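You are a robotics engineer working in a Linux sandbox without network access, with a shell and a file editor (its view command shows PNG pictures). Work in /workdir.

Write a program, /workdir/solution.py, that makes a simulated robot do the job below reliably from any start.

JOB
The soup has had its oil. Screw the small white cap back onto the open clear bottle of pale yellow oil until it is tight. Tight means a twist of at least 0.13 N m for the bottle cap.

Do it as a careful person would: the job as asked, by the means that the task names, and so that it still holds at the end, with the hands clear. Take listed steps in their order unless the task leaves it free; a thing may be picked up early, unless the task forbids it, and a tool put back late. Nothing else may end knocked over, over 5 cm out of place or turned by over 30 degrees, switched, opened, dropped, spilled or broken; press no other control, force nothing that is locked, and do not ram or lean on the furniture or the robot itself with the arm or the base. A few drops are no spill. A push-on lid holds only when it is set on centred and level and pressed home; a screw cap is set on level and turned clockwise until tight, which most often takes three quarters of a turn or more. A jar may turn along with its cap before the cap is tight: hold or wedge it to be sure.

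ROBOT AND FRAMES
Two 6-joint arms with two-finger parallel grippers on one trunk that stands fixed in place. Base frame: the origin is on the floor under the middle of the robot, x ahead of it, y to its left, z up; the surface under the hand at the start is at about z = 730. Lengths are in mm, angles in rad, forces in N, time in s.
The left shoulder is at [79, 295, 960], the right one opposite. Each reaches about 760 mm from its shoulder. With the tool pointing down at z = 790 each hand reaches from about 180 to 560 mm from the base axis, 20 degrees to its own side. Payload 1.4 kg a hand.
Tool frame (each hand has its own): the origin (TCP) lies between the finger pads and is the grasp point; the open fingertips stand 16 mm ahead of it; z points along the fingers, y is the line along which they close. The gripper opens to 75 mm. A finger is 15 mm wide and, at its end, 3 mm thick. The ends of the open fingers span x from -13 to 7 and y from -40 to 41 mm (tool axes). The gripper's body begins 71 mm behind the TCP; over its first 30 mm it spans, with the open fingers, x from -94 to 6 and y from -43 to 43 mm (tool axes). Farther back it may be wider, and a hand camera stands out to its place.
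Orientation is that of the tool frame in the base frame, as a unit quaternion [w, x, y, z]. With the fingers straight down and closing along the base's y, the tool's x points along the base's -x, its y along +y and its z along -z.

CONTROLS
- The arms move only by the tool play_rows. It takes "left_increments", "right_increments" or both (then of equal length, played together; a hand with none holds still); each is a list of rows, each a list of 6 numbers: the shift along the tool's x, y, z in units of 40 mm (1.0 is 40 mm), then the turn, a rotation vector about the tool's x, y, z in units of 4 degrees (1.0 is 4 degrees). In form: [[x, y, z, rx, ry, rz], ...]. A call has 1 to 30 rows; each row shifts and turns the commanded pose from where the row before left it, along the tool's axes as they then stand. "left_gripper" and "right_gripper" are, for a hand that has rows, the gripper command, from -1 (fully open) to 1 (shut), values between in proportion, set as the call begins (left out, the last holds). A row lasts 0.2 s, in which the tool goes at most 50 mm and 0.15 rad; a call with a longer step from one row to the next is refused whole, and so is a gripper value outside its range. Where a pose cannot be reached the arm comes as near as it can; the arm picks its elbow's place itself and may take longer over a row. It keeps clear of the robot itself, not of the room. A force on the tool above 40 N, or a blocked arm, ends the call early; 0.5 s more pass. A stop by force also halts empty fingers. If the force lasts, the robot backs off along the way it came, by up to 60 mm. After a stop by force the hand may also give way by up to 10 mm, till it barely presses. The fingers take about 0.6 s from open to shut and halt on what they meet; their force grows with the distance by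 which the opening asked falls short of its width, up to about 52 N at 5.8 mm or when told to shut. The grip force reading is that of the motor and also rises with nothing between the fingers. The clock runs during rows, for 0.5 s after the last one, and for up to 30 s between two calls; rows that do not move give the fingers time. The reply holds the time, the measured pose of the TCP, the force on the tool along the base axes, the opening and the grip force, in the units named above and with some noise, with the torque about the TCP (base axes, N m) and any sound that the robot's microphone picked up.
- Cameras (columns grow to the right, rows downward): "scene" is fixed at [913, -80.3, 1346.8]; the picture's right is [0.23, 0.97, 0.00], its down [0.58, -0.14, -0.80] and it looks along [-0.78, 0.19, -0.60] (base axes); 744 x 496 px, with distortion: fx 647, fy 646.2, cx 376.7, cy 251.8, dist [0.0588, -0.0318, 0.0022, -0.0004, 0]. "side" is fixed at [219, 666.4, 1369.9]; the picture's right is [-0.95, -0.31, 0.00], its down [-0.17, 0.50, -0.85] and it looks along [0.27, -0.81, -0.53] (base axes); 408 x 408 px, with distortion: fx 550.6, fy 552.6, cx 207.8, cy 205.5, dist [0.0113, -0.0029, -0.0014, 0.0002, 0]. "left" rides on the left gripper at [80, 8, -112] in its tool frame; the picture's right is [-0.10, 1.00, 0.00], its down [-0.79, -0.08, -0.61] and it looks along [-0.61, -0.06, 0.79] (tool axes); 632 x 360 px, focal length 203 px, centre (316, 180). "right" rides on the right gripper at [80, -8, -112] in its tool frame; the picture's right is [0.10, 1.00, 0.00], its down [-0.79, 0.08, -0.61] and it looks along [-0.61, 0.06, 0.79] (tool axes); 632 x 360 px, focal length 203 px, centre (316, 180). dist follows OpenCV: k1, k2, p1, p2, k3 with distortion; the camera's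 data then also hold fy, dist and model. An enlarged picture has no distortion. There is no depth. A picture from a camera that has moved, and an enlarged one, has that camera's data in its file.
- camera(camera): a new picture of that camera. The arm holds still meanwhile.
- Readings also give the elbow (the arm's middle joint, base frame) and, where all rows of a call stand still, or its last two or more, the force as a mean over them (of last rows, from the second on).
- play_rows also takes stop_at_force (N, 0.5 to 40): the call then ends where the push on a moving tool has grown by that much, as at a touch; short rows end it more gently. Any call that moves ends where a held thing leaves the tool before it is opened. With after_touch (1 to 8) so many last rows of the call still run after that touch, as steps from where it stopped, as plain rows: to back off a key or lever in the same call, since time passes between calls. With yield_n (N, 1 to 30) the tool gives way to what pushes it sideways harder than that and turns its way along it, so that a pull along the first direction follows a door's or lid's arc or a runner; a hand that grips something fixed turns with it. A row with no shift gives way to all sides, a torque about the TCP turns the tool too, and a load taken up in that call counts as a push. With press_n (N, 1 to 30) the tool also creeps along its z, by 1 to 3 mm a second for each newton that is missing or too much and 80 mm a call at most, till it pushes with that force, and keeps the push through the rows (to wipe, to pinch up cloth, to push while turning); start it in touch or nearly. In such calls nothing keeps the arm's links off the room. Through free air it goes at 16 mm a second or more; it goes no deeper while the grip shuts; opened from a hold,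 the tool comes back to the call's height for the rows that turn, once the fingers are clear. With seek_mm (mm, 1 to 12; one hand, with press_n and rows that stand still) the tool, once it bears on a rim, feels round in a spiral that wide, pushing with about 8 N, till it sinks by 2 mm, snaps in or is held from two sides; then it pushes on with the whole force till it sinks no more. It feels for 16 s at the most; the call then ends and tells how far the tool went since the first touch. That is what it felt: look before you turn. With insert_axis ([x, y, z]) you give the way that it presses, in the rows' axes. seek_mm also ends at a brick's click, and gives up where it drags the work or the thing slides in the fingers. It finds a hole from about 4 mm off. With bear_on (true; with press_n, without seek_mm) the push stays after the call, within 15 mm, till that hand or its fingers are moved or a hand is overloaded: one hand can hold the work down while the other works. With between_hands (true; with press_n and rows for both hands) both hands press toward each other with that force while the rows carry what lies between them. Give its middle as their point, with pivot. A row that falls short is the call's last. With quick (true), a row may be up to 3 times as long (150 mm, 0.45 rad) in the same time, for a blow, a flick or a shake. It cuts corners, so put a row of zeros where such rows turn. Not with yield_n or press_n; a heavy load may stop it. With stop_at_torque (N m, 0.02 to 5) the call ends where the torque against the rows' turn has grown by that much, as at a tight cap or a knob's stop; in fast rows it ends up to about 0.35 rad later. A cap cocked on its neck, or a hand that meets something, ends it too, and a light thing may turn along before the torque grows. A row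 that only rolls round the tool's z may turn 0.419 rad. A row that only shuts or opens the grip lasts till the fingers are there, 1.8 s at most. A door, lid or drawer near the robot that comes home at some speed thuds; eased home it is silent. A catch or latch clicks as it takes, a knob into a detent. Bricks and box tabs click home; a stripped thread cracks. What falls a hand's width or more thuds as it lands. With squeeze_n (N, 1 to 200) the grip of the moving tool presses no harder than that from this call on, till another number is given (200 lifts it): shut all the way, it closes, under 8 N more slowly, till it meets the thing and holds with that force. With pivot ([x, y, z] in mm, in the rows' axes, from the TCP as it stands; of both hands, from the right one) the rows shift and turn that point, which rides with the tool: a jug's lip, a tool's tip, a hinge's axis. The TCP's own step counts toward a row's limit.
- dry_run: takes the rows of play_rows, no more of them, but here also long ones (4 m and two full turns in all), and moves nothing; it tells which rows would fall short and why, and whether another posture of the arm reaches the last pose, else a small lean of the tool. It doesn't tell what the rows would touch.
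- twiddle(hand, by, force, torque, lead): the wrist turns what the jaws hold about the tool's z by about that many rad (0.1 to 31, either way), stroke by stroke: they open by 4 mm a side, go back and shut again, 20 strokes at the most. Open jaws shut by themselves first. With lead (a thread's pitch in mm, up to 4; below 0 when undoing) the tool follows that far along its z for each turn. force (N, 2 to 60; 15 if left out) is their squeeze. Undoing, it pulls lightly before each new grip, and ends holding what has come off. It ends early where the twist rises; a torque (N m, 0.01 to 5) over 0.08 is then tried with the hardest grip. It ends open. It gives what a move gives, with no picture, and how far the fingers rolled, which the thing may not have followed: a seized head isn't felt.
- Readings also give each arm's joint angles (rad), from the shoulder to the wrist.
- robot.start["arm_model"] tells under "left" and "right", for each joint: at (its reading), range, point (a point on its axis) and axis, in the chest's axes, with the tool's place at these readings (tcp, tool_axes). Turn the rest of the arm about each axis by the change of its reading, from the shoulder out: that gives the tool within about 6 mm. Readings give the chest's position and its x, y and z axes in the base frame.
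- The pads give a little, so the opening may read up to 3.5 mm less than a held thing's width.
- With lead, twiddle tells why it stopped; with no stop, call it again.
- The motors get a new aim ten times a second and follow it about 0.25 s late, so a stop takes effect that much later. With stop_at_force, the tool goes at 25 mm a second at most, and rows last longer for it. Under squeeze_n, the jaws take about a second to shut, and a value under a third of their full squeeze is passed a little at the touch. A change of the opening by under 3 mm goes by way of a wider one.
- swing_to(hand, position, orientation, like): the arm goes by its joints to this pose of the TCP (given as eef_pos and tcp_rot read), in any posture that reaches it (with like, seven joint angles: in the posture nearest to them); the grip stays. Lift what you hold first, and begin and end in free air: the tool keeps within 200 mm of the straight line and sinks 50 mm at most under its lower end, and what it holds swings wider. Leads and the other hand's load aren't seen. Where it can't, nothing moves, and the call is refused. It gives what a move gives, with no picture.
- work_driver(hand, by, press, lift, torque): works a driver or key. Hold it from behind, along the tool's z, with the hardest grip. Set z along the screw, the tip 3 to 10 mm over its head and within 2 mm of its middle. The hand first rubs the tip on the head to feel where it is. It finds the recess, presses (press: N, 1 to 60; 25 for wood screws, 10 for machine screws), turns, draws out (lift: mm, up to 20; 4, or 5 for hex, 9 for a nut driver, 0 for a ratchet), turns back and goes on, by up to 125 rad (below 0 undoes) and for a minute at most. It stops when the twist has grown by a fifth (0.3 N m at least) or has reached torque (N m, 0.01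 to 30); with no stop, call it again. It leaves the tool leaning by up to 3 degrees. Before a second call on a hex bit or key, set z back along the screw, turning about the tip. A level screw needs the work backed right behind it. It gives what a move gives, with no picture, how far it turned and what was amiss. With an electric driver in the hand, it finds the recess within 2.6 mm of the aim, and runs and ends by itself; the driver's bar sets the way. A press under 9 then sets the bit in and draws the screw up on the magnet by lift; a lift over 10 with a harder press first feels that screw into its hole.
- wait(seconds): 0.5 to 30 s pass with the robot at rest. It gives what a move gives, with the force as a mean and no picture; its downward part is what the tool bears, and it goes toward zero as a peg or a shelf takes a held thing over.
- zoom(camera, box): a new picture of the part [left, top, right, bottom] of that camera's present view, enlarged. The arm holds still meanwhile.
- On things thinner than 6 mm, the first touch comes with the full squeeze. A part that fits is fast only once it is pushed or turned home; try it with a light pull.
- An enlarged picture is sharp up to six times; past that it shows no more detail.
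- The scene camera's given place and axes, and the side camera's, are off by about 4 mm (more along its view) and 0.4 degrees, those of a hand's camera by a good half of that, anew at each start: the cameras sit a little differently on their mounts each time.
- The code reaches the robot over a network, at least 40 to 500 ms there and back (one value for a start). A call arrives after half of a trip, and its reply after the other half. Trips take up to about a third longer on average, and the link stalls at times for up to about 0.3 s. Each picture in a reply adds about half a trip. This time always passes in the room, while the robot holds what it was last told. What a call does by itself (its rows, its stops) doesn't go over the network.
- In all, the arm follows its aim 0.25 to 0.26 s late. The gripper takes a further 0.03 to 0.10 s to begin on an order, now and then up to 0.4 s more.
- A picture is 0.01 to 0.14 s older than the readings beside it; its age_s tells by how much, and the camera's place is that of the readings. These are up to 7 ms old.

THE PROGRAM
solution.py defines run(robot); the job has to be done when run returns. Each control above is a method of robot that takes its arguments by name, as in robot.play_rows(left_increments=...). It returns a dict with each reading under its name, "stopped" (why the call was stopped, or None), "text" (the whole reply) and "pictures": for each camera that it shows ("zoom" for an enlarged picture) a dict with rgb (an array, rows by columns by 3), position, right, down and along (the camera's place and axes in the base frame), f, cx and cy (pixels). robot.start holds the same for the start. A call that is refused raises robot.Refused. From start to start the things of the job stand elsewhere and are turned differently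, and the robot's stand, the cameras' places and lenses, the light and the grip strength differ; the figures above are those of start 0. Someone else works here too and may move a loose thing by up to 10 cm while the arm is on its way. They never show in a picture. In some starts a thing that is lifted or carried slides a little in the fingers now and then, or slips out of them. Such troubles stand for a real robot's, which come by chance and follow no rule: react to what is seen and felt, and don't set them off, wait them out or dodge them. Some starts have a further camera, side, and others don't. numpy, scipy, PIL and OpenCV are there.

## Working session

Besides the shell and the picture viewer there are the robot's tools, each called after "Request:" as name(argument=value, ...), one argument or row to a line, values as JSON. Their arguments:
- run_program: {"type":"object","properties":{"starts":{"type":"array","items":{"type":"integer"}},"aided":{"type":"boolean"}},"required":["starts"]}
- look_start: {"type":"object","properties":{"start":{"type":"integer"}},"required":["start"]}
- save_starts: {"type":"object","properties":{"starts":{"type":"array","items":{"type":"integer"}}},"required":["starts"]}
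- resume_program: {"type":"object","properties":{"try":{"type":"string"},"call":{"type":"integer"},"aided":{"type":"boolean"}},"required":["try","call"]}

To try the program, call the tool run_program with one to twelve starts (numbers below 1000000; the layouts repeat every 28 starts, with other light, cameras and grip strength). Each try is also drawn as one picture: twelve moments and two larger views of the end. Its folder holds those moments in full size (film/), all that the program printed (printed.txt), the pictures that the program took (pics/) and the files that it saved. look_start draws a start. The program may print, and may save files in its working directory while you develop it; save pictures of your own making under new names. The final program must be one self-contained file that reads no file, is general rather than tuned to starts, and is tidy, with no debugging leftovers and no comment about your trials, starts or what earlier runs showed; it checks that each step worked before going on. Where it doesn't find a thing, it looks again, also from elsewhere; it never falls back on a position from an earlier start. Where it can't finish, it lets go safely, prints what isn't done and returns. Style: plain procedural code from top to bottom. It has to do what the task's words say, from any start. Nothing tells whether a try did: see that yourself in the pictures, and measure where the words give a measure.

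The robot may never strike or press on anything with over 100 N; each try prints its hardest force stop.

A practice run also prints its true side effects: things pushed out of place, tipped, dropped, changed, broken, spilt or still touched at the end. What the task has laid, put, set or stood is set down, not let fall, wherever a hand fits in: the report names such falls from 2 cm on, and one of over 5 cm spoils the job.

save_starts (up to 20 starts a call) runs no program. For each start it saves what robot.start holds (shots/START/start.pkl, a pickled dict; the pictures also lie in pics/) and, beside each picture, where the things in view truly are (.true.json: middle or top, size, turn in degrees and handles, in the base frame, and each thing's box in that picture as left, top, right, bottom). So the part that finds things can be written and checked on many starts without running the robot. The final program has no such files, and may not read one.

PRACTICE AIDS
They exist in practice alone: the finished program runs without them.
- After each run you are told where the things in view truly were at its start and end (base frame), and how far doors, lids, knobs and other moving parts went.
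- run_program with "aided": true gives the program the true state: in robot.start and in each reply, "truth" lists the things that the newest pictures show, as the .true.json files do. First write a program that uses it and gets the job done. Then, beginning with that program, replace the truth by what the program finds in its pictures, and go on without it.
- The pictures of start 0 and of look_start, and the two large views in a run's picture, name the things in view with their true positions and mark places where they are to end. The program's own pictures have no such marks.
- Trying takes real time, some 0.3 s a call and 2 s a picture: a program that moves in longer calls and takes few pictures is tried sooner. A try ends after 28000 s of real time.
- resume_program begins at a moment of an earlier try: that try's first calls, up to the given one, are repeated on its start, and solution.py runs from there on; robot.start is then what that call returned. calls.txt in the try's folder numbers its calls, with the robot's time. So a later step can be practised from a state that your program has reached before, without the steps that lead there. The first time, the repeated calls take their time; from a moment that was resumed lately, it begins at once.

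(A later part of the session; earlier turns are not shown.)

```bash
cd /workdir/dev; cat p4* p5*
```

```text
# ---------------------------------------------------------------- moving

SAFE_HEIGHT = TABLE + 200
OPEN = 75.0
# How far a joint's command must lead it before its friction lets it move.
SLACK = np.array([4, 15, 8, 5, 5, 5]) * 1e-3
STIFFNESS = np.array([80, 80, 80, 10, 10, 10]) * 1e3  # N mm per rad


def play(world, arm, aims, **options):
    """Plays one row for each aim (a pose as the motors read it)."""
    for first in range(0, len(aims), 30):
        rows = []
        for aim in aims[first:first + 30]:
            step = np.linalg.inv(arm["aim"]) @ aim
            rows.append([*(step[:3, 3] / 40), *(rotvec(step[:3, :3]) / (4 * DEG))])
            arm["aim"] = aim
        reply = world["robot"].play_rows(**{arm["hand"] + "_increments": rows}, **options)
        for hand in ("left", "right"):
            note_reading(world[hand], reply)
        if reply["stopped"] or "out of reach" in reply["text"]:
            arm["aim"] = arm["read"]
            return dict(reply, stopped=reply["stopped"] or "out of reach")
    return reply


def steps_to(start, goal, shift, turn):
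    step = gap(start, goal)
    count = int(np.ceil(max(np.linalg.norm(step[:3]) / shift, np.linalg.norm(step[3:]) / turn, 1)))
    return [nudged(start, step * k / count) for k in range(1, count + 1)]


def sag(arm, q):
    """How far each joint gives under the upward force that the hand is to bear."""
    pose, points, axes = linkage(arm, q)
    return np.cross(axes, pose[:3, 3] - points)[:, 2] * arm["bears"] / STIFFNESS


def aim_for(arm, q, lead=0):
    return forward(arm, q + sag(arm, q) + lead)


def present_lead(arm):
    return inverse(arm, arm["aim"], arm["q"])[0] - arm["q"] - sag(arm, arm["q"])


def steer(world, arm, path, free=True, **options):
    """Takes the joints through these readings, each led by its slack.  A free move must not be stopped."""
    aims, q, lead = [arm["aim"]], arm["q"], present_lead(arm)
    for next_q in path:
        lead, q = np.clip(lead + 4 * (next_q - q), -0.9 * SLACK, 0.9 * SLACK), next_q
        aims += steps_to(aims[-1], aim_for(arm, q, lead), 48, 0.145)
    reply = play(world, arm, aims[1:], **options)
    if free and reply["stopped"]:
        raise Trouble(f"the {arm['hand']} hand was stopped on its way: {reply['stopped']}")
    return reply


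def joint_path(arm, poses):
    path = [arm["q"]]
    for pose in poses:
        q, short = joints_for(arm, pose, path[-1])
        if short > 1:
            raise Trouble(f"the {arm['hand']} hand cannot reach {pose[:3, 3].round()}")
        path.append(q)
    return path[1:]


def move(world, arm, *goals, shift=25.0, turn=0.11, **options):
    """Straight lines through true poses."""
    poses = [true_pose(arm)]
    for goal in goals:
        poses += steps_to(poses[-1], goal, shift, turn)
    return steer(world, arm, joint_path(arm, poses[1:]), **options)


def settle(world, arm, goal, within=1.4):
    """Works the joints' friction off until the tool is truly at goal."""
    for _ in range(8):
        left = gap(true_pose(arm), goal)
        if np.linalg.norm(left[:3]) < within and np.linalg.norm(left[3:]) < 0.015 * within:
            break
        miss = joint_path(arm, [goal])[0] - arm["q"]
        way, lead = np.sign(miss), present_lead(arm)
        lead = np.where(np.abs(miss) > 0.0012, way * np.maximum(0.6 * SLACK, way * lead) + 0.8 * miss, 0.7 * lead)
        play(world, arm, steps_to(arm["aim"], aim_for(arm, arm["q"], np.clip(lead, -0.05, 0.05)), 4, 0.1))
    if np.linalg.norm(gap(true_pose(arm), goal)[:3]) > within + 5:
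        raise Trouble(f"something keeps the {arm['hand']} hand from its place")


def raised(pose, height):
    return frame(pose[:3, 3] + height * UP, pose[:3, :3])


def reachable(arm, pose, spare=0.04):
    """Whether the arm reaches the pose with that much of each joint's range to spare.

    The elbow stays well bent: near full stretch the joints' friction reads as a large force."""
    q, short = joints_for(arm, pose, arm["at"])
    within = np.abs(q - arm["range"].mean(1)) < np.ptp(arm["range"], axis=1) / 2 - spare
    return short < 1 and within.all() and q[2] > 0.78 + spare


def leaned(arm, pose):
    """The pose, with the fingers leaned away from the shoulder as far as it takes to reach it."""
    axis = np.cross(pose[:3, 3] - arm["points"][0], UP)
    for lean in np.arange(0, 60, 3) * DEG:
        trial = frame(pose[:3, 3], rot(axis * lean / np.linalg.norm(axis)) @ pose[:3, :3])
        if reachable(arm, trial):
            return trial
    raise Trouble(f"the {arm['hand']} hand cannot reach {pose[:3, 3].round()}")


def way_up(arm, pose):
    """Poses straight above pose, up to where the whole hand is over everything on the table."""
    rise = SAFE_HEIGHT - apply(pose, hand_parts(arm, OPEN))[..., 2].min()
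    if rise < 8:
        return []
    return [leaned(arm, raised(pose, height)) for height in np.linspace(0, rise, int(rise / 35) + 2)[1:]]


def rise(world, arm):
    way = way_up(arm, true_pose(arm))
    if way:
        move(world, arm, *way)


def go_to(world, arm, pose):
    """Straight up, across by the joints, and straight down to pose, leaning where the reach calls for it."""
    rise(world, arm)
    way = [*way_up(arm, pose)[::-1], leaned(arm, pose)]
    q = joints_for(arm, way[0], arm["at"])[0]
    steer(world, arm, np.linspace(arm["q"], q, int(np.abs(q - arm["q"]).max() / 0.09) + 2)[1:])
    if len(way) > 1:
        move(world, arm, *way[1:])


def grip(world, arm, opening, squeeze=200):
    """Sets the jaws' opening in mm and gives them time to get there, with the arm relaxed where it stands."""
    options = {arm["hand"] + "_gripper": 1 - 2 * opening / OPEN, "squeeze_n": squeeze}
    aims = steps_to(arm["aim"], aim_for(arm, arm["q"]), 40, 0.14)
    play(world, arm, aims + aims[-1:] * (2 if squeeze == 200 else 5), **options)
    return arm["width"]


# ---------------------------------------------------------------- measuring the cap and the mouth

CAP_RADIUS, CAP_HEIGHT = 13.0, 16.0
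CAP_TOP_RADIUS = 12.9
RIM_HEIGHT = 14.8
MOUTH_RADIUS = 9.15
BOTTLE_HEIGHT, BOTTLE_RADIUS = 145.0, 22.0


def circle(pose, radii, count=72):
    """Points round the pose's z axis: one row for each direction, one column for each radius."""
    angles = np.arange(count) * 2 * np.pi / count
    directions = np.c_[np.cos(angles), np.sin(angles), np.zeros(count)]
    return apply(pose, directions[:, None] * np.reshape(radii, (1, -1, 1)))


def dark_line(profiles):
    """How much darker each place of the radial profiles (0.1 mm apart) is than both its sides."""
    light = cv2.blur(np.log(profiles.mean(2) + 15), (7, 1))
    return np.minimum(np.roll(light, 13, 1), np.roll(light, -13, 1)) * 0.5 \
        + 0.25 * (np.roll(light, 13, 1) + np.roll(light, -13, 1)) - light


def tint(logs):
    """Blue over green, which shadows leave alone: lower on the cap's top than on the cloth."""
    return logs[..., 2] - logs[..., 1]


def end_of_top(profiles):
    """How sharply the tint at the start of the radial profiles ends at each place."""
    blue = cv2.blur(tint(np.log(profiles + 15)), (3, 3))
    blue = np.clip(blue - np.median(blue[:, :10]), 0, 0.08)
    return cv2.filter2D(blue, -1, np.r_[[-1.0] * 7, 0, [1.0] * 7][None] / 7)


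def fit_circle(view, pose, radius, response, least, freedom):
    """Fits a circle of known radius to a picture, beginning at pose.

    freedom is how far each of the six nudges may go.  Returns the pose and the share of the
    circle that the picture bears out."""
    first, offsets = pose, np.arange(-45, 46) * 0.1
    image, share = blur(view["rgb"].astype(np.float32), 0.7), 0.0
    for window in (3.0, 2.0, 1.2, 0.8):
        points = circle(pose, radius + offsets)
        profiles, seen = sample(view, image, points)
        score = blur_along(response(profiles)) * (np.abs(offsets) <= window)
        best, good = score.argmax(1), (score.max(1) > least) & seen.all(1)
        if good.sum() < 12:
            return first, 0.0
        found = project(view, points[np.arange(len(best)), best])[good]
        outward = (project(view, points[:, -1]) - project(view, points[:, 0]))[good] / 9
        along = np.gradient(project(view, points[:, 45]), axis=0)[good]
        normal = np.c_[along[:, 1], -along[:, 0]]
        normal /= (normal * outward).sum(1, keepdims=True)

        def misses(trial):
            return ((found - project(view, circle(trial, [radius])[good, 0])) * normal).sum(1)

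        for _ in range(5):
            miss = misses(pose)
            slope = np.array([(miss - misses(nudged(pose, step))) / step.sum()
                              for step in np.diag([0.2] * 3 + [0.01] * 3)]).T
            weight = 5 / np.sqrt(1 + (miss / (0.2 * window)) ** 2) ** 2
            rows = np.vstack([slope * weight[:, None], np.diag(1 / np.array(freedom))])
            pose = nudged(pose, np.linalg.lstsq(rows, np.r_[miss * weight, gap(pose, first) / freedom], rcond=None)[0])
        share = (np.abs(misses(pose)) < 0.35).sum() / len(best)
    return pose, share


def blur_along(score):
    return cv2.blur(score.astype(np.float32), (3, 1))


def ring_search(view, centre, reach, radius, measure):
    """The level place within reach of centre where measure, given the picture laid level, is best."""
    offsets = np.arange(-reach - radius - 4, reach + radius + 4, 0.4)
    points = grid(centre[0] + offsets, centre[1] + offsets, centre[2])
    flat, seen = sample(view, view["rgb"].astype(np.float32), points)
    score = np.where(seen & (np.linalg.norm(points - centre, axis=2) < reach), measure(np.log(flat + 15)), -1)
    return points[np.unravel_index(score.argmax(), score.shape)].astype(float), score.max()


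def band(inner, outer, cell=0.4, angle=0.0, width=np.pi):
    """A kernel that takes the mean over a ring, or over a sector of it."""
    x, y = np.mgrid[-int(outer / cell):int(outer / cell) + 1, -int(outer / cell):int(outer / cell) + 1] * cell
    inside = (np.hypot(x, y) >= inner) & (np.hypot(x, y) <= outer) & (np.abs(wrap(np.arctan2(y, x) - angle)) <= width)
    return (inside / inside.sum()).astype(np.float32)


def mouth_measure(flat, cell=0.4):
    """High where a ring of the mouth's size is darker than both its sides, all round."""
    light, score = flat.mean(2), 0
    for angle in np.arange(8) * np.pi / 4:
        inner, ring, outer = (cv2.filter2D(light, -1, band(MOUTH_RADIUS + a, MOUTH_RADIUS + b, cell, angle, np.pi / 8))
                              for a, b in ((-3.6, -1.7), (-0.7, 0.7), (1.7, 3.6)))
        score = score + np.clip(np.minimum(inner, outer) - ring, -0.1, 0.2) / 8
    return score


def cap_measure(flat, cell=0.4):
    """High where an even disc of the cap's size is less blue than what lies all round it."""
    blue, disc = blur(tint(flat), 0.8 / cell), band(0, CAP_TOP_RADIUS - 2, cell)
    mean = cv2.filter2D(blue, -1, disc)
    score = -np.sqrt(np.maximum(cv2.filter2D(blue ** 2, -1, disc) - mean ** 2, 0))
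    for angle in np.arange(8) * np.pi / 4:
        outer = cv2.filter2D(blue, -1, band(CAP_TOP_RADIUS + 0.5, CAP_TOP_RADIUS + 3, cell, angle, np.pi / 8))
        score = score + np.clip(outer - mean, -0.05, 0.07) / 8
    return score


def measure_mouth(view, guess, reach, height_freedom):
    centre, _ = ring_search(view, guess, reach, MOUTH_RADIUS, mouth_measure)
    pose, share = fit_circle(view, frame(centre), MOUTH_RADIUS, dark_line, 0.15, [9, 9, height_freedom, .02, .02, .01])
    return pose[:3, 3], share


def measure_cap(view, guess, reach, height_freedom):
    centre, _ = ring_search(view, guess, reach, CAP_TOP_RADIUS, cap_measure)
    pose, share = fit_circle(view, frame(centre), CAP_TOP_RADIUS, end_of_top, 0.015,
                             [9, 9, height_freedom, .02, .02, .01])
    return pose[:3, 3], share
```

```bash
cd /workdir/dev; cat p6* p7*
```

```text
# ---------------------------------------------------------------- the table and what stands on it

MAP_CELL = 5.0
MAP = grid(np.arange(100, 800, MAP_CELL), np.arange(-400, 650, MAP_CELL), TABLE)
PLACES = grid(np.arange(200, 780, 1.0), np.arange(-300, 560, 1.0), TABLE)
TALLEST = 160
TRAY_HEIGHT = 20
SOUP_HEIGHT = 100


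def balanced(view):
    """The picture's log colours, zero at the white of the cloth."""
    logs = np.log(blur(view["rgb"].astype(np.float32), 0.7) + 15)
    table, seen = sample(view, logs, MAP[40:110, 30:140])
    table = table[seen] if seen.any() else logs.reshape(-1, 3)
    return logs - np.median(table[table[:, 1] >= np.percentile(table[:, 1], 70)], axis=0)


def disc(radius):
    return cv2.getStructuringElement(cv2.MORPH_ELLIPSE, (2 * int(radius) + 1,) * 2)


def pale(logs):
    return (logs[..., 1] > -0.9) & (logs[..., 1] - logs[..., 2] < 0.1)


def bare_cloth(view):
    """Where, on the CLOTH grid, the picture shows nothing but the flowered cloth."""
    logs, seen = sample(view, balanced(view), CLOTH)
    red, green, blue = logs.transpose(2, 0, 1)
    likely = seen & (green > -1.25) & (green - blue < 0.12)
    flowers = (likely & (np.minimum(red - green, 2 * (blue - green)) > 0.08)).astype(np.uint8)
    flowers = cv2.morphologyEx(flowers, cv2.MORPH_OPEN, disc(1))
    return cv2.morphologyEx(flowers, cv2.MORPH_CLOSE, disc(24 / CELL), borderValue=0) & likely


def largest(mask):
    labels = cv2.connectedComponents(mask.astype(np.uint8))[1]
    return mask & (labels == np.bincount(labels[mask], minlength=1).argmax())


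def map_table(views):
    """How high the things on each cell of MAP may be, and which cells belong to the table.

    Nothing reaches above a line of sight that ends on bare cloth.  The largest covered area is
    the tray, on which only what is coloured in every picture stands tall."""
    heights = np.arange(0, TALLEST, 5.0)[:, None, None]
    voxels = (MAP + heights[..., None] * UP).reshape(-1, MAP.shape[1], 3)
    shape, over_cloth, over_pale, coloured = (len(heights), *MAP.shape[:2]), False, 0, 0
    for view in views:
        eye, logs = view["pose"][:3, 3], balanced(view)
        ends = eye + (voxels - eye) * (eye[2] - TABLE) / np.maximum(eye[2] - voxels[..., 2:], 1)
        cells = ((ends - CLOTH[0, 0]) / CELL).astype(np.float32)
        over_cloth |= cv2.remap(bare_cloth(view), cells[..., 1], cells[..., 0], cv2.INTER_NEAREST) > 0
        white, seen = sample(view, cv2.erode(pale(logs).astype(np.float32), disc(1)), voxels)
        over_pale += seen & (white > 0.5)
        coloured += seen & (sample(view, logs[..., 0], voxels)[0] > -1.2)
    over_cloth = over_cloth.reshape(shape)
    cloth = cv2.morphologyEx(over_cloth[0].astype(np.uint8), cv2.MORPH_OPEN, disc(2))
    cloth &= largest(cv2.dilate(cloth, disc(5)) > 0)
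    table = cv2.fillConvexPoly(np.zeros_like(cloth), cv2.convexHull(cv2.findNonZero(cloth)), 1) > 0
    tops = np.where(over_cloth, heights, TALLEST).min(0) * (cv2.erode(table.astype(np.uint8), disc(3)) > 0)
    covered = cv2.morphologyEx((tops > 0).astype(np.uint8), cv2.MORPH_OPEN, disc(3)) > 0
    tops = np.where(cv2.dilate(largest(covered).astype(np.uint8), disc(2)) > 0, TRAY_HEIGHT * (tops > 0), tops) * covered
    over_pale, possible = over_pale.reshape(shape), (coloured >= 3).reshape(shape) & ~over_cloth
    solid = possible & (over_pale == 0)
    # A reflection on the soup is pale in one picture only.
    for k in range(int(SOUP_HEIGHT / 5) + 1):
        solid[k] |= cv2.morphologyEx((possible[k] & (over_pale[k] < 2)).astype(np.uint8), cv2.MORPH_OPEN, disc(14)) > 0
    tall = cv2.morphologyEx((solid * (heights + 10)).max(0) * table, cv2.MORPH_OPEN, disc(1))
    return np.maximum(tops, tall).astype(np.float32), table


def best_places(score, places, count, apart):
    found = []
    for _ in range(count):
        best = np.unravel_index(score.argmax(), score.shape)
        found.append(places[best].astype(float))
        score = np.where(np.linalg.norm(places - places[best], axis=2) < apart, -np.inf, score)
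    return found


def likely_mouths(views):
    """Places of the mouth, best first: a dark ring at the bottle's height, with yellow oil under it."""
    places, total = PLACES + BOTTLE_HEIGHT * UP, 0
    for view in views:
        logs = balanced(view)
        yellow = np.clip((logs[..., :2].min(2) - logs[..., 2] - 0.1) / 0.2, 0, 1) * (logs[..., 1] > -1.3)
        oil = np.mean([sample(view, yellow.astype(np.float32), PLACES + height * UP)[0] for height in (25, 50, 70)], 0)
        flat, seen = sample(view, np.log(view["rgb"].astype(np.float32) + 15), places)
        ring = cv2.dilate(mouth_measure(flat, 1.0), disc(4))
        total = total + seen * (np.clip(ring - 0.03, 0, 1) + 0.04 * np.minimum(blur(oil, 4), 0.5))
    return best_places(blur(total, 2), places, 4, 30)


def likely_caps(views):
    """Places of the cap's rim, best first."""
    places, total = PLACES + RIM_HEIGHT * UP, 0
    for view in views:
        flat, seen = sample(view, balanced(view), places)
        middle = blur(flat, 4)
        white = seen & (middle[..., 1] > -0.7) & (tint(middle) > -0.25)
        total = total + cv2.dilate(np.clip(cap_measure(flat, 1.0), 0, 1) * white, disc(3))
    return best_places(blur(total, 2), places, 4, 30)


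def without_robot(world, view):
    """The view with both arms, as they stand now, painted black."""
    rgb, parts = view["rgb"].copy(), []
    for arm in (world["left"], world["right"]):
        joints = linkage(arm, arm["q"])[1][1:4, None] + np.mgrid[-50:50:3j, -50:50:3j, -50:50:3j].reshape(3, -1).T
        parts += [*apply(true_pose(arm), hand_parts(arm, arm["width"])), joints[:2], joints[1:]]
    for part in parts:
        ahead = rays_to(view["pose"], part.reshape(-1, 3))[:, 2] > 15
        if ahead.any():
            outline = cv2.convexHull(project(view, part.reshape(-1, 3)[ahead]).astype(np.int32))
            cv2.fillConvexPoly(rgb, outline, (0, 0, 0))
            cv2.polylines(rgb, [outline], True, (0, 0, 0), 7)
    return dict(view, rgb=rgb)


# ---------------------------------------------------------------- planning

# How the left hand takes each thing: the point taken, as a height under the thing's measured top
# and as a place in the tool frame; the jaws' opening; their squeeze; the widths that show it is held.
CAP = {"name": "cap", "depth": 5.5, "in_hand": np.array([1.0, 0, 11]), "opening": 46, "squeeze": 22,
       "widths": (22.5, 27.5), "radius": CAP_RADIUS, "weight": 0.0, "sight": "cap"}
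OPEN_BOTTLE = {"name": "bottle", "depth": 18, "in_hand": np.zeros(3), "opening": 56, "squeeze": 45,
               "widths": (17, 24), "radius": BOTTLE_RADIUS, "weight": 1.2, "sight": "mouth"}
CAPPED_BOTTLE = dict(OPEN_BOTTLE, depth=9, widths=(21, 27.5), sight="capped")
TILTS = np.array([0, 12, 24, 32, 40, 47]) * DEG


def column(top, radius):
    """Points that fill the top of an upright cylinder."""
    return circle(frame(top), np.linspace(0, radius, 8), 32).reshape(-1, 3)


def clearances(world, *things):
    """The distance from every place over MAP to the mapped things and to these, given as points."""
    tops = world["tops"].copy()
    for points in things:
        added = np.zeros_like(tops)
        cells = np.clip(np.round((points[:, :2] - MAP[0, 0, :2]) / MAP_CELL), 0, np.array(tops.shape) - 1).astype(int)
        np.maximum.at(added, tuple(cells.T), points[:, 2] - TABLE)
        tops = np.maximum(tops, cv2.morphologyEx(added, cv2.MORPH_CLOSE, disc(2)))
    solid = (np.arange(0, 300, MAP_CELL)[:, None, None] <= tops) & (tops > 0)
    return MAP_CELL * (ndimage.distance_transform_edt(~solid) - ndimage.distance_transform_edt(solid)).transpose(1, 2, 0)


def room(field, points):
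    cells = (np.reshape(points, (-1, 3)) - MAP[0, 0]) / MAP_CELL
    return ndimage.map_coordinates(field, cells.T, order=1, mode="nearest").min()


def azimuth(arm, point):
    return np.arctan2(*(point - arm["points"][0])[1::-1])


def grasp_pose(thing, top, axes):
    return frame(top - thing["depth"] * UP - axes @ thing["in_hand"], axes)


def plan_grasp(world, field, thing, route, tilts):
    """The left tool's axes that take a thing's top along the route with most room, and that room."""
    arm, best, most = world["left"], (None, -np.inf), -np.inf
    hand = hand_parts(arm, thing["opening"])
    for tilt in tilts:
        for turn in sorted(np.arange(-100, 101, 10) * DEG, key=abs):
            axes = tool_axes(azimuth(arm, route[0]) + turn, tilt)
            poses, cost = [grasp_pose(thing, top, axes) for top in route], 6 * tilt + abs(turn)
            if 20 - cost > most:
                space = min(20, *(room(field, apply(pose, hand)) for pose in poses))
                if space - cost > most and all(reachable(arm, pose, 0.06) for pose in poses):
                    best, most = (axes, space), space - cost
    return best


def plan_carry(world, field, thing, top, target):
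    """How to carry a thing low over the table: the tool's axes, the lift, and the room left."""
    for lift in (14, 36):
        route = np.linspace(top, target, int(np.linalg.norm(target - top) / 15) + 3)
        feet = [column(np.r_[point[:2], TABLE + lift], thing["radius"]) for point in route]
        space = room(field, feet) - min(room(field, feet[0]) - 10, 0) * (lift > 14)
        if space >= 8:
            axes, space = plan_grasp(world, field, thing, [top, *np.linspace(top, target, 4) + lift * UP, target], TILTS)
            return axes, lift, space
    return None, 0, -np.inf


def hold_pose(mouth, heading):
    """The right hand lies almost level round the bottle's body, its camera just over the table."""
    return frame(mouth - 56 * UP - 9 * level(heading), tool_axes(heading, 78 * DEG))


def plan_hold(world, field, mouth, least):
    """The right hand's heading, and the left hand's first and last heading in a stroke; or None."""
    left, right, best, most = world["left"], world["right"], None, -np.inf
    hand, turnable = hand_parts(right, OPEN), None
    for heading in np.arange(10, 111, 5) * DEG:
        pose = hold_pose(mouth, heading)
        space = room(field, apply(pose, hand))
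        wrist_clear = mouth[0] - 275 * np.cos(heading) - 35 * np.sin(heading) > 210
        if space < least or not wrist_clear or not reachable(right, pose):
            continue
        if turnable is None:
            turnable = [turn for turn in azimuth(left, mouth) + np.arange(0, 120, 5) * DEG
                        if reachable(left, frame(mouth + 24 * UP, tool_axes(turn, 0)), 0.05)]
        stroke = [turn for turn in turnable if -50 * DEG < turn - heading < 22 * DEG]
        if len(stroke) > 8 and min(space, 25) + len(stroke) > most:
            best, most = {"heading": heading, "stroke": (stroke[-1], stroke[0])}, min(space, 25) + len(stroke)
    return best


def free_places(world, field, top, reach):
    """Where else on bare cloth, within reach of the left shoulder, a thing's top could be; nearest first."""
    inside = cv2.erode(world["table"].astype(np.uint8), disc(50 / MAP_CELL)) > 0
    near = np.linalg.norm((MAP - world["left"]["points"][0])[..., :2], axis=2) < reach
    places = MAP[::4, ::4][(inside & near & (field[..., 1] > 50))[::4, ::4]].astype(float)
    places[:, 2] = top[2]
    return places[np.argsort(np.linalg.norm(places - top, axis=1))][:60]
```

```bash
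cd /workdir/dev; cat p8*
```

```text
# ---------------------------------------------------------------- finding the bottle and the cap

PARKED = {"left": frame([370, 310, 990], tool_axes(-10 * DEG, 0)), "right": frame([330, -340, 1000], tool_axes(0, 0))}
LOOKOUTS = [frame([480, 200, 970], tool_axes(30 * DEG, 10 * DEG)), frame([410, 70, 990], tool_axes(-60 * DEG, 0)),
            frame([560, 60, 990], tool_axes(-20 * DEG, 20 * DEG)), frame([480, -30, 1000], tool_axes(-40 * DEG, 20 * DEG)),
            frame([340, 160, 1000], tool_axes(-70 * DEG, 15 * DEG)), frame([560, 260, 990], tool_axes(0, 20 * DEG))]
# For each thing to be seen: how it is measured, its height over the table, the least share of its circle.
SIGHTS = {"mouth": (measure_mouth, BOTTLE_HEIGHT, 0.45), "cap": (measure_cap, RIM_HEIGHT, 0.5),
          "capped": (measure_cap, BOTTLE_HEIGHT + 3, 0.3)}


def fixed_views(world):
    return [without_robot(world, look(world, name)) for name in world["cameras"][:-2]]


def locate(world, sight, guess, reach=20, view=None):
    """The bottle's mouth or the cap's rim near guess, by the left camera; None if it is not there."""
    measure, height, least = SIGHTS[sight]
    guess = np.r_[guess[:2], TABLE + height]
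    point, share = measure(close_up(world, view or look(world, "left"), guess, reach + 30), guess, reach, 0.7)
    return point if share >= least else None


def find(world, sight, views):
    """Searches the whole table, from one lookout after another; adds the pictures to views."""
    for pose in np.roll(LOOKOUTS, -1 if sight == "mouth" else 0, axis=0):
        go_to(world, world["left"], pose)
        view = look(world, "left")
        views.append(without_robot(world, view))
        for guess in (likely_mouths if sight == "mouth" else likely_caps)(views[-5:])[:3]:
            point = locate(world, sight, guess, 15, view)
            if point is not None:
                return point
    raise Trouble("the open bottle is nowhere to be seen" if sight == "mouth" else "the cap is nowhere to be seen")


def look_round(world, views):
    """Finds the bottle and the cap, and maps everything else."""
    left, right = world["left"], world["right"]
    go_to(world, left, PARKED["left"])
    for pose in (frame([390, -130, 990], tool_axes(80 * DEG, 0)), PARKED["right"]):
        go_to(world, right, pose)
        views.append(without_robot(world, look(world, "right")))
    views += fixed_views(world)
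    world["cap"] = find(world, "cap", views)
    world["mouth"] = find(world, "mouth", views)
    world["tops"], world["table"] = map_table(views)
    for top, radius in ((world["mouth"], 36), (world["cap"], 28)):
        world["tops"][np.linalg.norm((MAP - top)[..., :2], axis=2) < radius] = 0


def look_down_on_mouth(world, heading):
    go_to(world, world["left"], frame(world["mouth"] + 72 * UP, tool_axes(heading, 0)))
    mouth = locate(world, "mouth", world["mouth"])
    if mouth is None:
        raise Trouble("the bottle is not where it was")
    world["mouth"] = mouth


# ---------------------------------------------------------------- taking and carrying

def still_held(world, thing):
    return thing["widths"][0] < world["left"]["width"] < thing["widths"][1]


def close_on(world, thing, pose):
    """Shuts the left hand at pose; where it has drifted meanwhile, it takes a new grip."""
    arm = world["left"]
    for last in (False, False, True):
        settle(world, arm, pose)
        if thing is not CAP:
            grip(world, arm, 0, 10)
        grip(world, arm, 0, thing["squeeze"])
        if not still_held(world, thing):
            raise Trouble(f"the left hand missed the {thing['name']}")
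        drift = (np.linalg.inv(pose) @ true_pose(arm))[:3, 3]
        if last or np.all(np.abs(drift) < [3.5, 6, 2.8]):
            return
        grip(world, arm, thing["opening"])


def take(world, thing, top, axes):
    """Takes a thing with the left hand, after a last look from close by; returns its top."""
    arm = world["left"]
    grip(world, arm, thing["opening"])
    go_to(world, arm, raised(grasp_pose(thing, top, axes), 48))
    top = locate(world, thing["sight"], top)
    if top is None:
        raise Trouble(f"the {thing['name']} is not where it was")
    pose = grasp_pose(thing, top, axes)
    move(world, arm, leaned(arm, raised(pose, 30)), raised(pose, 8), shift=10)
    move(world, arm, pose, shift=4)
    close_on(world, thing, pose)
    world["load"] = {"thing": thing, "from": true_pose(arm), "lift": 0}
    return top


def carry(world, goal, lift):
    """Carries the left hand's load level and low to goal, sets it down and lets go."""
    arm, load = world["left"], world["load"]
    load["lift"], arm["bears"] = lift, load["thing"]["weight"]
    over = frame(np.r_[true_pose(arm)[:2, 3], goal[2, 3] + lift], goal[:3, :3])
    move(world, arm, over, shift=8)
    settle(world, arm, over, 4)
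    move(world, arm, raised(goal, lift), shift=14)
    set_down(world, goal)


def set_down(world, goal):
    arm = world["left"]
    move(world, arm, raised(goal, 2), shift=5, free=False)
    arm["bears"] = 0.0
    for depth in (2, 6, 10):
        move(world, arm, raised(goal, -depth), shift=3, free=False)
        if true_pose(arm)[2, 3] < goal[2, 3] + 1.5:
            break
    thing = world.pop("load")["thing"]
    held = still_held(world, thing)
    grip(world, arm, thing["opening"])
    if not held:
        raise Trouble(f"the {thing['name']} slipped out of the fingers")


def shift_thing(world, thing, top, target, axes, lift):
    top = take(world, thing, top, axes)
    if thing is OPEN_BOTTLE:
        world.setdefault("home", top)
    carry(world, frame(np.r_[(target - top)[:2], 0]) @ world["load"]["from"], lift)


def free_left_hand(world):
    """Puts a load that is still held back where it came from, opens the hand and lifts it."""
    arm, load = world["left"], world.get("load")
    if load and still_held(world, load["thing"]):
        if load["lift"]:
            carry(world, load["from"], load["lift"])
        else:
            go_to(world, arm, raised(load["from"], 14))
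            set_down(world, load["from"])
    world.pop("load", None)
    arm["bears"] = 0.0
    if arm["width"] < 39:
        grip(world, arm, CAP["opening"])
    rise(world, arm)


# ---------------------------------------------------------------- holding the bottle

def bring_bottle_near(world, field):
    """Stands the bottle where both hands can work on it."""
    mouth = world["mouth"]
    for place in free_places(world, field, mouth, 435):
        if np.linalg.norm((place - world["cap"])[:2]) > 110 and plan_hold(world, field, place, 20):
            axes, lift, space = plan_carry(world, field, OPEN_BOTTLE, mouth, place)
            if space > -8:
                shift_thing(world, OPEN_BOTTLE, mouth, place, axes, lift)
                world["mouth"] = place
                return
    raise Trouble("there is no place where both hands reach the bottle")


def bottle_picture(world):
    """The scene camera's picture of the bottle's body."""
    view = look(world, "scene")
    across, down = np.meshgrid(np.arange(-16, 16.0), np.arange(70, 140.0))
    points = world["mouth"] + across[..., None] * view["pose"][:3, 0] - down[..., None] * UP
    return sample(view, np.log(view["rgb"].astype(np.float32) + 15), points)[0]


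def hold_bottle(world):
    left, right = world["left"], world["right"]
    field = clearances(world, column(world["cap"], CAP_RADIUS))
    if not plan_hold(world, field, world["mouth"], 10):
        bring_bottle_near(world, field)
    look_down_on_mouth(world, azimuth(left, world["mouth"]))
    plan = plan_hold(world, field, world["mouth"], 5)
    if not plan:
        raise Trouble("the right hand has no room to hold the bottle")
    before, pose = bottle_picture(world), hold_pose(world["mouth"], plan["heading"])
    go_to(world, left, PARKED["left"])
    go_to(world, right, frame(pose[:3, 3] + 150 * UP - 40 * level(plan["heading"]), tool_axes(plan["heading"], 45 * DEG)))
    look(world, "right")
    for height in (180, 90):
        move(world, right, raised(pose, height))
        if cv2.matchTemplate(bottle_picture(world), before, cv2.TM_CCOEFF_NORMED).item() < 0.6:
            raise Trouble("the bottle is not where it was")
    move(world, right, raised(pose, 12), shift=15)
    move(world, right, pose, shift=5)
    settle(world, right, pose, 2)
    grip(world, right, 0, 10)
    if not 30 < grip(world, right, 0) < 46:
        raise Trouble("the right hand missed the bottle")
    world["stroke"] = plan["stroke"]
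    look_down_on_mouth(world, plan["stroke"][0])


def free_right_hand(world):
    right = world["right"]
    if right["width"] < OPEN - 5:
        grip(world, right, OPEN - 25)
        grip(world, right, OPEN)
    go_to(world, right, PARKED["right"])


# ---------------------------------------------------------------- putting the cap on

TIGHT = 0.3  # N m as the wrist reads it, its own friction included


def fetch_cap(world):
    """Takes the cap from straight above; one that lies too far for that is first brought nearer."""
    right, cap = world["right"], world["cap"]
    holder = apply(true_pose(right), hand_parts(right, right["width"])).reshape(-1, 3)
    field = clearances(world, column(world["mouth"], BOTTLE_RADIUS), holder)
    axes, space = plan_grasp(world, field, CAP, [cap], [0])
    if space < 12:
        for place in free_places(world, field, cap, 470):
            axes, space = plan_grasp(world, field, CAP, [place], [0])
            if space > 18:
                tilted, lift, space = plan_carry(world, field, CAP, cap, place)
                if space > 2:
                    shift_thing(world, CAP, cap, place, tilted, lift)
                    cap = world["cap"] = place
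                    break
        else:
            raise Trouble("the left hand has no room to take the cap")
    world["cap"] = take(world, CAP, cap, axes)


def cap_in_hand(world, view, expected):
    """The middle of the cap's rim in the left tool's frame."""
    arm = world["left"]
    guess = apply(true_pose(arm), expected)
    point, share = measure_cap(close_up(world, view, guess, 30), guess, 6, 1.0)
    rim = apply(np.linalg.inv(true_pose(arm)), point)
    if share < 0.3 or np.any(np.abs(rim - [1, 0, 5.5]) > [6, 4, 5]):
        raise Trouble("the cap has shifted in the fingers")
    return rim


def press_home(world, rim):
    """Feels the held cap down onto the neck; returns where its rim then is, or None if it stays on top."""
    arm = world["left"]
    if not play(world, arm, [aim_for(arm, arm["q"])] * 3, press_n=8, seek_mm=5)["stopped"]:
        # Only a stop tells where the push has left the commanded pose.
        play(world, arm, [raised(arm["aim"], -depth) for depth in range(1, 16)], stop_at_force=0.5)
    if not still_held(world, CAP):
        raise Trouble("the cap slipped out of the fingers")
    seated = apply(true_pose(arm), rim)
    return seated if seated[2] - world["mouth"][2] < 10 and np.linalg.norm((seated - world["mouth"])[:2]) < 8 else None


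def seat_cap(world):
    """Sets the cap level on the neck; returns where its rim then is."""
    arm, axes = world["left"], tool_axes(world["stroke"][0], 0)
    rim = apply(np.linalg.inv(true_pose(arm)), world["cap"]) * [1, 0, 1]
    rim = cap_in_hand(world, look(world, "left"), rim)
    for _ in range(3):
        go_to(world, arm, frame(world["mouth"] + 56 * UP - axes @ rim, axes))
        view = look(world, "left")
        rim = cap_in_hand(world, view, rim)
        mouth = locate(world, "mouth", world["mouth"], 8, view)
        if mouth is not None:
            world["mouth"] = mouth
        over = frame(world["mouth"] + (CAP_HEIGHT + 4) * UP - axes @ rim, axes)
        move(world, arm, over, shift=8)
        settle(world, arm, over)
        seated = press_home(world, rim)
        if seated is not None:
            return seated
    raise Trouble("the cap does not go onto the neck")


def stroke(world, rim, angle, step):
    """Turns the held cap clockwise, pushing lightly; returns how far, and whether it was then tight."""
    arm, start, turn = world["left"], true_pose(world["left"]), 0.0
    arm["bears"] = -3.0
    while turn < angle:
        turn = min(turn + step, angle)
        reply = move(world, arm, frame(rim) @ frame(0, rot(-turn * UP)) @ frame(-rim) @ start, turn=0.06, free=False)
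        twist = reply["left_moment"][2]
        if twist > TIGHT or reply["stopped"]:
            break
        if twist > 0.45 * TIGHT:
            step = 3 * DEG
    arm["bears"] = 0.0
    return turn, twist > TIGHT


def tighten(world, rim):
    """Turns the cap, stroke by stroke, till the wrist feels it tight; returns the whole turn."""
    arm, (first, last), turned = world["left"], world["stroke"], 0.0
    for _ in range(16):
        grip(world, arm, 0, 28)
        if not still_held(world, CAP):
            raise Trouble("the cap is not between the fingers")
        turn, tight = stroke(world, rim, first - last, (16 if turned < 150 * DEG else 8) * DEG)
        turned += turn
        world.pop("load", None)
        grip(world, arm, 40)
        if tight:
            return turned
        again = grasp_pose(CAP, rim - 2 * UP, tool_axes(first, 0))
        move(world, arm, again)
        settle(world, arm, again, 2)
    raise Trouble("the cap turns and turns without getting tight")


def screw_cap_on(world):
    fetch_cap(world)
    rim = seat_cap(world)
    tighten(world, rim)
    rise(world, world["left"])
    world["top"] = rim - 3 * UP


def put_bottle_back(world):
    top = world["top"]
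    home = np.r_[world["home"][:2], top[2]]
    axes, lift, _ = plan_carry(world, clearances(world), CAPPED_BOTTLE, top, home)
    if axes is None:
        raise Trouble("the bottle is not back in its place")
    shift_thing(world, CAPPED_BOTTLE, top, home, axes, lift)
    rise(world, world["left"])


# ---------------------------------------------------------------- the job

def insist(world, step, recover):
    """Does a step; after each trouble it recovers and tries again, a few times."""
    for last in (False, False, False, True):
        try:
            return step(world)
        except Trouble as trouble:
            if last:
                raise
            print("Trying again:", trouble)
            free_left_hand(world)
            recover(world)


def start_over(world):
    free_right_hand(world)
    look_round(world, [])


def find_cap_again(world):
    go_to(world, world["left"], PARKED["left"])
    world["cap"] = find(world, "cap", fixed_views(world))


def run(robot):
    world = make_world(robot)
    look_round(world, [without_robot(world, view) for view in world["views"]])
    insist(world, hold_bottle, start_over)
    insist(world, screw_cap_on, find_cap_again)
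    go_to(world, world["left"], PARKED["left"])
    free_right_hand(world)
    if "home" in world:
        put_bottle_back(world)
    go_to(world, world["left"], PARKED["left"])
```

```bash
cd /workdir/dev; cat dev.sh mk.sh last.sh cfg.py trace.py post.py sv.py
```

```text
#!/bin/sh
cd /workdir/dev; ./mk.sh cfg.py trace.py post.py "$@"
#!/bin/sh
cd /workdir/dev; cat p[0-8]*.py > lib.py; [ -n "$1" ] && cat lib.py "$@" > ../solution.py; true
#!/bin/sh
cd /workdir/dev; d=$(ls -d ../runs/* | tail -1); echo $d; cat $d/log.txt; [ -n "$1" ] && python3 sv.py $(basename $d) "$@"; true

ENTER = ['look_round', 'find', 'hold_bottle', 'bring_bottle_near', 'take', 'carry', 'fetch_cap', 'seat_cap', 'tighten', 'free_left_hand', 'free_right_hand', 'put_bottle_back']
LEAVE = ['plan_hold', 'plan_carry', 'cap_in_hand']
STASH = ['hold_bottle', 'fetch_cap', 'seat_cap', 'tighten', 'put_bottle_back']


import pickle, traceback, time, functools
np.set_printoptions(precision=1, suppress=True, linewidth=220)
LOG = open('log.txt', 'w'); SAVED = []; STATE = {'depth': 0, 'robot': None, 'world': None}
def log(*a): print(' ' * STATE['depth'], *a, file=LOG, flush=True)
def keep(tag, view): SAVED.append((f"{STATE['robot'].n}{tag}", {k: v for k, v in view.items() if k not in ('arm', 'print', 'slope')}))
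def brief(x):
    if isinstance(x, np.ndarray) and x.shape == (4, 4): return f'{x[:3, 3]}{brief(x[:3, :3])}'
    if isinstance(x, np.ndarray) and x.shape == (3, 3): return f'<h{np.arctan2(-x[0, 1], x[1, 1]) / DEG:.0f} t{np.arccos(np.clip(-x[2, 2], -1, 1)) / DEG:.0f}>'
    if isinstance(x, np.ndarray): return str(x) if x.size < 8 else '_'
    if isinstance(x, dict): return '' if 'robot' in x else x.get('hand') or x.get('name') or ' '.join(f'{k}={np.array(v) / DEG}' for k, v in x.items())
    if isinstance(x, (tuple, list)): return '(' + ' '.join(brief(y) for y in x[:4]) + ')'
    if isinstance(x, (float, np.floating)): return f'{x:.2f}'
    return str(x)
class Spy:
    def __init__(self, robot): self.robot, self.start, self.Refused, self.n, self.t = robot, robot.start, robot.Refused, 0, 0
    def __getattr__(self, name):
        def call(**k):
            r = getattr(self.robot, name)(**k); self.n += 1; self.t = r.get('t', self.t); self.last = r
            if name in ('camera', 'zoom'): return r
            extra = [l[:170] for l in r['text'].split('\n') if not l.startswith(('left_', 'right_', 'chest', 't:')) and 'joints allow' not in l]
            if extra: log(f'#{self.n} !!', *extra[:3])
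            if STATE.get('loud'): log(f'#{self.n}', brief(true_pose(STATE['world']['left'])), 'F', r['left_force'], 'Mz', r['left_moment'][2], r['right_moment'][2], 'w', r['left_grip_width'], r['right_eef_pos'])
            return r
        return call
def traced(name, enter=False):
    f = globals()[name]
    def g(*a, **k):
        if enter: log(f'#{STATE["robot"].n} t={STATE["robot"].t:.0f} {name}', *[brief(x) for x in a])
        if name in STASH: stash(STATE['world'], name, args=a[1:])
        STATE['depth'] += enter
        try: r = f(*a, **k)
        except Trouble as e:
            STATE['depth'] -= enter
            if not getattr(e, 'told', 0): e.told = 1; log(f'#{STATE["robot"].n} TROUBLE in', name, e)
            raise
        STATE['depth'] -= enter
        if not enter or r is not None: log(name, *([] if enter else [brief(x) for x in a]), '->', brief(r))
        return r
    globals()[name] = g
def watch(name, after):
    f = globals()[name]
    def g(*a, **k):
        r = f(*a, **k); after(r, *a, **k); return r
    globals()[name] = g
for n in ENTER: traced(n, True)
for n in LEAVE: traced(n)
def _m(tag):
    def after(r, view, guess, *a, **k): keep(tag, dict(view, guess=guess, found=r[0], share=r[1])); log(f'#{STATE["robot"].n} {tag} {guess} -> {r[0] - guess} share {r[1]:.2f}')
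    return after
watch('measure_cap', _m('cap')); watch('measure_mouth', _m('mouth'))
SIGHTS = {k: (globals()[v[0].__name__], *v[1:]) for k, v in SIGHTS.items()}
watch('make_world', lambda r, *a: STATE.update(world=r))
watch('map_table', lambda r, views: (SAVED.append(('map', dict(tops=r[0].copy(), table=r[1]))), [keep('over', v) for v in views]))
watch('survey', lambda r, w, n, p: r['matches'] < 40 and len(w['views']) > 1 and log('few matches', n, r['matches']))
watch('grip', lambda r, w, arm, o, s=200: o == 0 and s != 28 and log('grip', arm['hand'], s, '->', r))
watch('settle', lambda r, w, arm, g, within=1.4: np.linalg.norm(gap(true_pose(arm), g)[:3]) > within and log('settle left', gap(true_pose(arm), g)[:3]))
_run = run
def run(robot):
    STATE['robot'] = Spy(robot); t = time.time()
    try: (globals().get('job') or _run)(STATE['robot'])
    except Exception: log(traceback.format_exc()[-500:]); print('CRASH', traceback.format_exc()[-150:])
    log('end', STATE['robot'].n, STATE['robot'].t, 'real', round(time.time() - t))
    pickle.dump(SAVED, open('views.pkl', 'wb'))
def stash(w, name, **extra):
    pickle.dump(({k: v for k, v in w.items() if k != 'robot'}, extra), open(name + '.pkl', 'wb'))
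def unstash(robot, path):
    import glob
    d, extra = pickle.load(open(sorted(glob.glob('/workdir/runs/' + path))[-1], 'rb')); d['robot'] = robot; STATE['world'] = d
    return d, extra

_move = move
def move(world, arm, *g, **k):
    r = _move(world, arm, *g, **k)
    if k.get('turn') == 0.06: STATE['st'].append(f"{r['left_moment'][2]*100:.0f}/{-r['right_moment'][2]*100:.0f}")
    if arm['bears'] > 0: log('loaded off', gap(g[-1], true_pose(arm))[:3], 'F', r['left_force'], 'w', arm['width'])
    return r
_stroke = stroke
def stroke(w, rim, a, s):
    STATE['st'] = []; p = true_pose(w['left'])[:3, 3] - rim; r = _stroke(w, rim, a, s); l = STATE['robot'].last
    log(f'#{STATE["robot"].n} stroke {r[0] / DEG:.0f}', p, true_pose(w['left'])[:3, 3] - rim, 'w', l['left_grip_width'], l['right_grip_width'], *STATE['st']); return r
_bp = bottle_picture
def bottle_picture(w):
    r = _bp(w); STATE.setdefault('bp', []).append(r); n = [round(cv2.matchTemplate(r, b, cv2.TM_CCOEFF_NORMED).item(), 2) for b in STATE['bp'][-2:-1]]
    if n and n[0] < .93: log('ncc', n)
    return r
# usage: sv.py run cols scale tag-substring...
import sys
from common import *
d=sorted(glob.glob('/workdir/runs/*'+sys.argv[1]))[-1]; V=pickle.load(open(d+'/views.pkl','rb'))
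import re
ims=[]; sc=float(sys.argv[3])
for t,v in V:
    if any(re.search(p,t) for p in sys.argv[4:]):
        i=(255*(v['rgb']/255.)**0.75).astype(np.uint8); k=sc*632/i.shape[1]; i=cv2.resize(i,None,fx=k,fy=k,interpolation=cv2.INTER_AREA); cv2.putText(i,t,(4,16),0,0.55,(255,255,0),2); ims.append(i)
sheet(ims,int(sys.argv[2]),'/workdir/v/a.png'); print(d,len(ims))
```

```bash
cd /workdir/dev; cat common.py; cat ../runs/025_start17/log.txt | cut -c1-200 | head -60; ls ../runs/025_start17 ../runs/025_start17/pics | head -80; du -sh ../runs; df -h /workdir | tail -1
```

```text
import pickle, json, numpy as np, cv2, os, glob
def load(s): return pickle.load(open(f'/workdir/shots/{s}/start.pkl','rb'))
def truth(s):
    T={}
    for f in glob.glob(f'/workdir/shots/{s}/pics/*.true.json'):
        cam=f.split('_')[-1].split('.')[0]
        for t in json.load(open(f))['things']:
            k=(t['name'],tuple(t['centre']))
            T.setdefault(k,dict(t,boxes={}))['boxes'][cam]=t.get('box')
    return list(T.values())
def sheet(ims,cols,name):
    h=max(i.shape[0] for i in ims); w=max(i.shape[1] for i in ims)
    rows=(len(ims)+cols-1)//cols
    S=np.zeros((rows*h,cols*w,3),np.uint8)
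    for k,i in enumerate(ims):
        S[k//cols*h:k//cols*h+i.shape[0],k%cols*w:k%cols*w+i.shape[1]]=i
    cv2.imwrite(name,S[:,:,::-1])
def project(c,P):
    d=np.asarray(P,float)-c['position']
    z=d@c['along']; zz=np.maximum(z,1e-3); x=d@c['right']/zz; y=d@c['down']/zz
    if c.get('dist') is not None:
        k1,k2,p1,p2,k3=c['dist']; r=np.minimum(x*x+y*y,1.5); s=1+r*(k1+r*(k2+r*k3))
        x,y=x*s+2*p1*x*y+p2*(r+2*x*x),y*s+p1*(r+2*y*y)+2*p2*x*y
    return np.stack([c['f']*x+c['cx']-.5,c.get('fy',c['f'])*y+c['cy']-.5],-1)
def topview(c,z=730,x=(200,900),y=(-600,600),s=1.5):
    X,Y=np.meshgrid(np.arange(x[0],x[1],s),np.arange(y[0],y[1],s),indexing='ij')
    uv=project(c,np.stack([X,Y,np.full_like(X,z)],-1)).astype(np.float32)
    return cv2.remap(c['rgb'],uv[...,0],uv[...,1],cv2.INTER_LINEAR)
 #0 t=0 look_round  (scene side right left)
  #7 t=22 find  cap (scene side right left)
   #10 cap [546.  141.  744.8] -> [-1.6 -0.   0.5] share 0.92
  find -> [544.4 141.  745.3]
  #10 t=29 find  mouth (scene side right left)
   #13 mouth [472. 131. 875.] -> [-1.7  1.  -0.8] share 1.00
  find -> [470.3 132.  874.2]
 #13 t=39 hold_bottle 
  plan_hold  _ [470.3 132.  874.2] 10 -> heading=29.999999999999996 stroke=[47.7 -7.3]
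  #16 mouth [470.3 132.  875. ] -> [-0.1 -0.1 -1. ] share 1.00
  plan_hold  _ [470.1 131.9 874. ] 5 -> heading=29.999999999999996 stroke=[ 47.7 -12.3]
  ncc [0.47]
 #24 TROUBLE in hold_bottle the bottle is not where it was
 #24 t=76 free_left_hand 
 #24 t=76 free_right_hand 
 #26 t=83 look_round  ()
  #33 t=96 find  cap (right right scene side)
   #36 cap [544.  140.  744.8] -> [-0.9  0.5  0.3] share 0.93
  find -> [543.1 140.5 745.1]
  #36 t=103 find  mouth (right right scene side)
   #39 mouth [470. 130. 875.] -> [-0.6  1.7 -0.8] share 0.94
  find -> [469.4 131.7 874.2]
 #39 t=113 hold_bottle 
  plan_hold  _ [469.4 131.7 874.2] 10 -> heading=29.999999999999996 stroke=[ 47.7 -12.3]
  #42 mouth [469.4 131.7 875. ] -> [ 0.4 -0.2 -1.2] share 1.00
  plan_hold  _ [469.8 131.5 873.8] 5 -> heading=29.999999999999996 stroke=[ 47.7 -12.3]
  ncc [0.47]
  ncc [0.47]
 #50 TROUBLE in hold_bottle the bottle is not where it was
 #50 t=149 free_left_hand 
 #50 t=149 free_right_hand 
 #52 t=156 look_round  ()
  #59 t=169 find  cap (right right scene side)
   #62 cap [544.  139.  744.8] -> [-0.7  0.7  0.1] share 0.92
  find -> [543.3 139.7 744.9]
  #62 t=178 find  mouth (right right scene side)
   #65 mouth [469. 130. 875.] -> [-0.1  1.4 -0.9] share 0.93
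  find -> [468.9 131.4 874.1]
 #65 t=188 hold_bottle 
  plan_hold  _ [468.9 131.4 874.1] 10 -> heading=29.999999999999996 stroke=[ 47.6 -12.4]
  #68 mouth [468.9 131.4 875. ] -> [-0.  -0.3 -1.2] share 0.93
  plan_hold  _ [468.9 131.1 873.8] 5 -> heading=29.999999999999996 stroke=[ 47.6 -12.4]
  ncc [0.44]
  ncc [0.46]
 #76 TROUBLE in hold_bottle the bottle is not where it was
 #76 t=225 free_left_hand 
 #76 t=225 free_right_hand 
 #78 t=232 look_round  ()
  #85 t=245 find  cap (right right scene side)
   #88 cap [543.  139.  744.8] -> [-1.2  0.4 -0.2] share 0.96
  find -> [541.8 139.4 744.6]
  #88 t=254 find  mouth (right right scene side)
   #91 mouth [468. 129. 875.] -> [-0.5  2.1 -0.8] share 0.76
  find -> [467.5 131.1 874.2]
 #91 t=264 hold_bottle 
  plan_hold  _ [467.5 131.1 874.2] 10 -> heading=29.999999999999996 stroke=[ 47.5 -17.5]
  #94 mouth [467.5 131.1 875. ] -> [ 0.7 -0.4 -1.1] share 0.81
  plan_hold  _ [468.3 130.7 873.9] 5 -> heading=29.999999999999996 stroke=[ 47.5 -12.5]
  ncc [0.44]
  ncc [0.48]
../runs/025_start17:
calls.txt
film
film.png
hold_bottle.pkl
log.txt
pics
printed.txt
solution.py
views.pkl

../runs/025_start17/pics:
000_left.json
000_left.png
000_right.json
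000_right.png
000_scene.json
000_scene.png
000_side.json
000_side.png
004_right.json
004_right.png
007_right.json
007_right.png
008_scene.json
008_scene.png
009_side.json
009_side.png
011_left.json
011_left.png
012_zoom.json
012_zoom.png
015_left.json
015_left.png
016_zoom.json
016_zoom.png
020_left.json
020_left.png
021_zoom.json
021_zoom.png
022_scene.json
022_scene.png
026_right.json
026_right.png
029_scene.json
029_scene.png
031_scene.json
031_scene.png
037_right.json
037_right.png
040_right.json
040_right.png
041_scene.json
041_scene.png
042_side.json
042_side.png
044_left.json
044_left.png
045_zoom.json
045_zoom.png
048_left.json
048_left.png
049_zoom.json
049_zoom.png
052_left.json
052_left.png
054_zoom.json
054_zoom.png
055_scene.json
055_scene.png
058_right.json
058_right.png
061_scene.json
061_scene.png
063_scene.json
063_scene.png
069_right.json
069_right.png
071_right.json
071_right.png
1.5G	../runs
/dev/vda        252G  3.2G   79G   4% /
```

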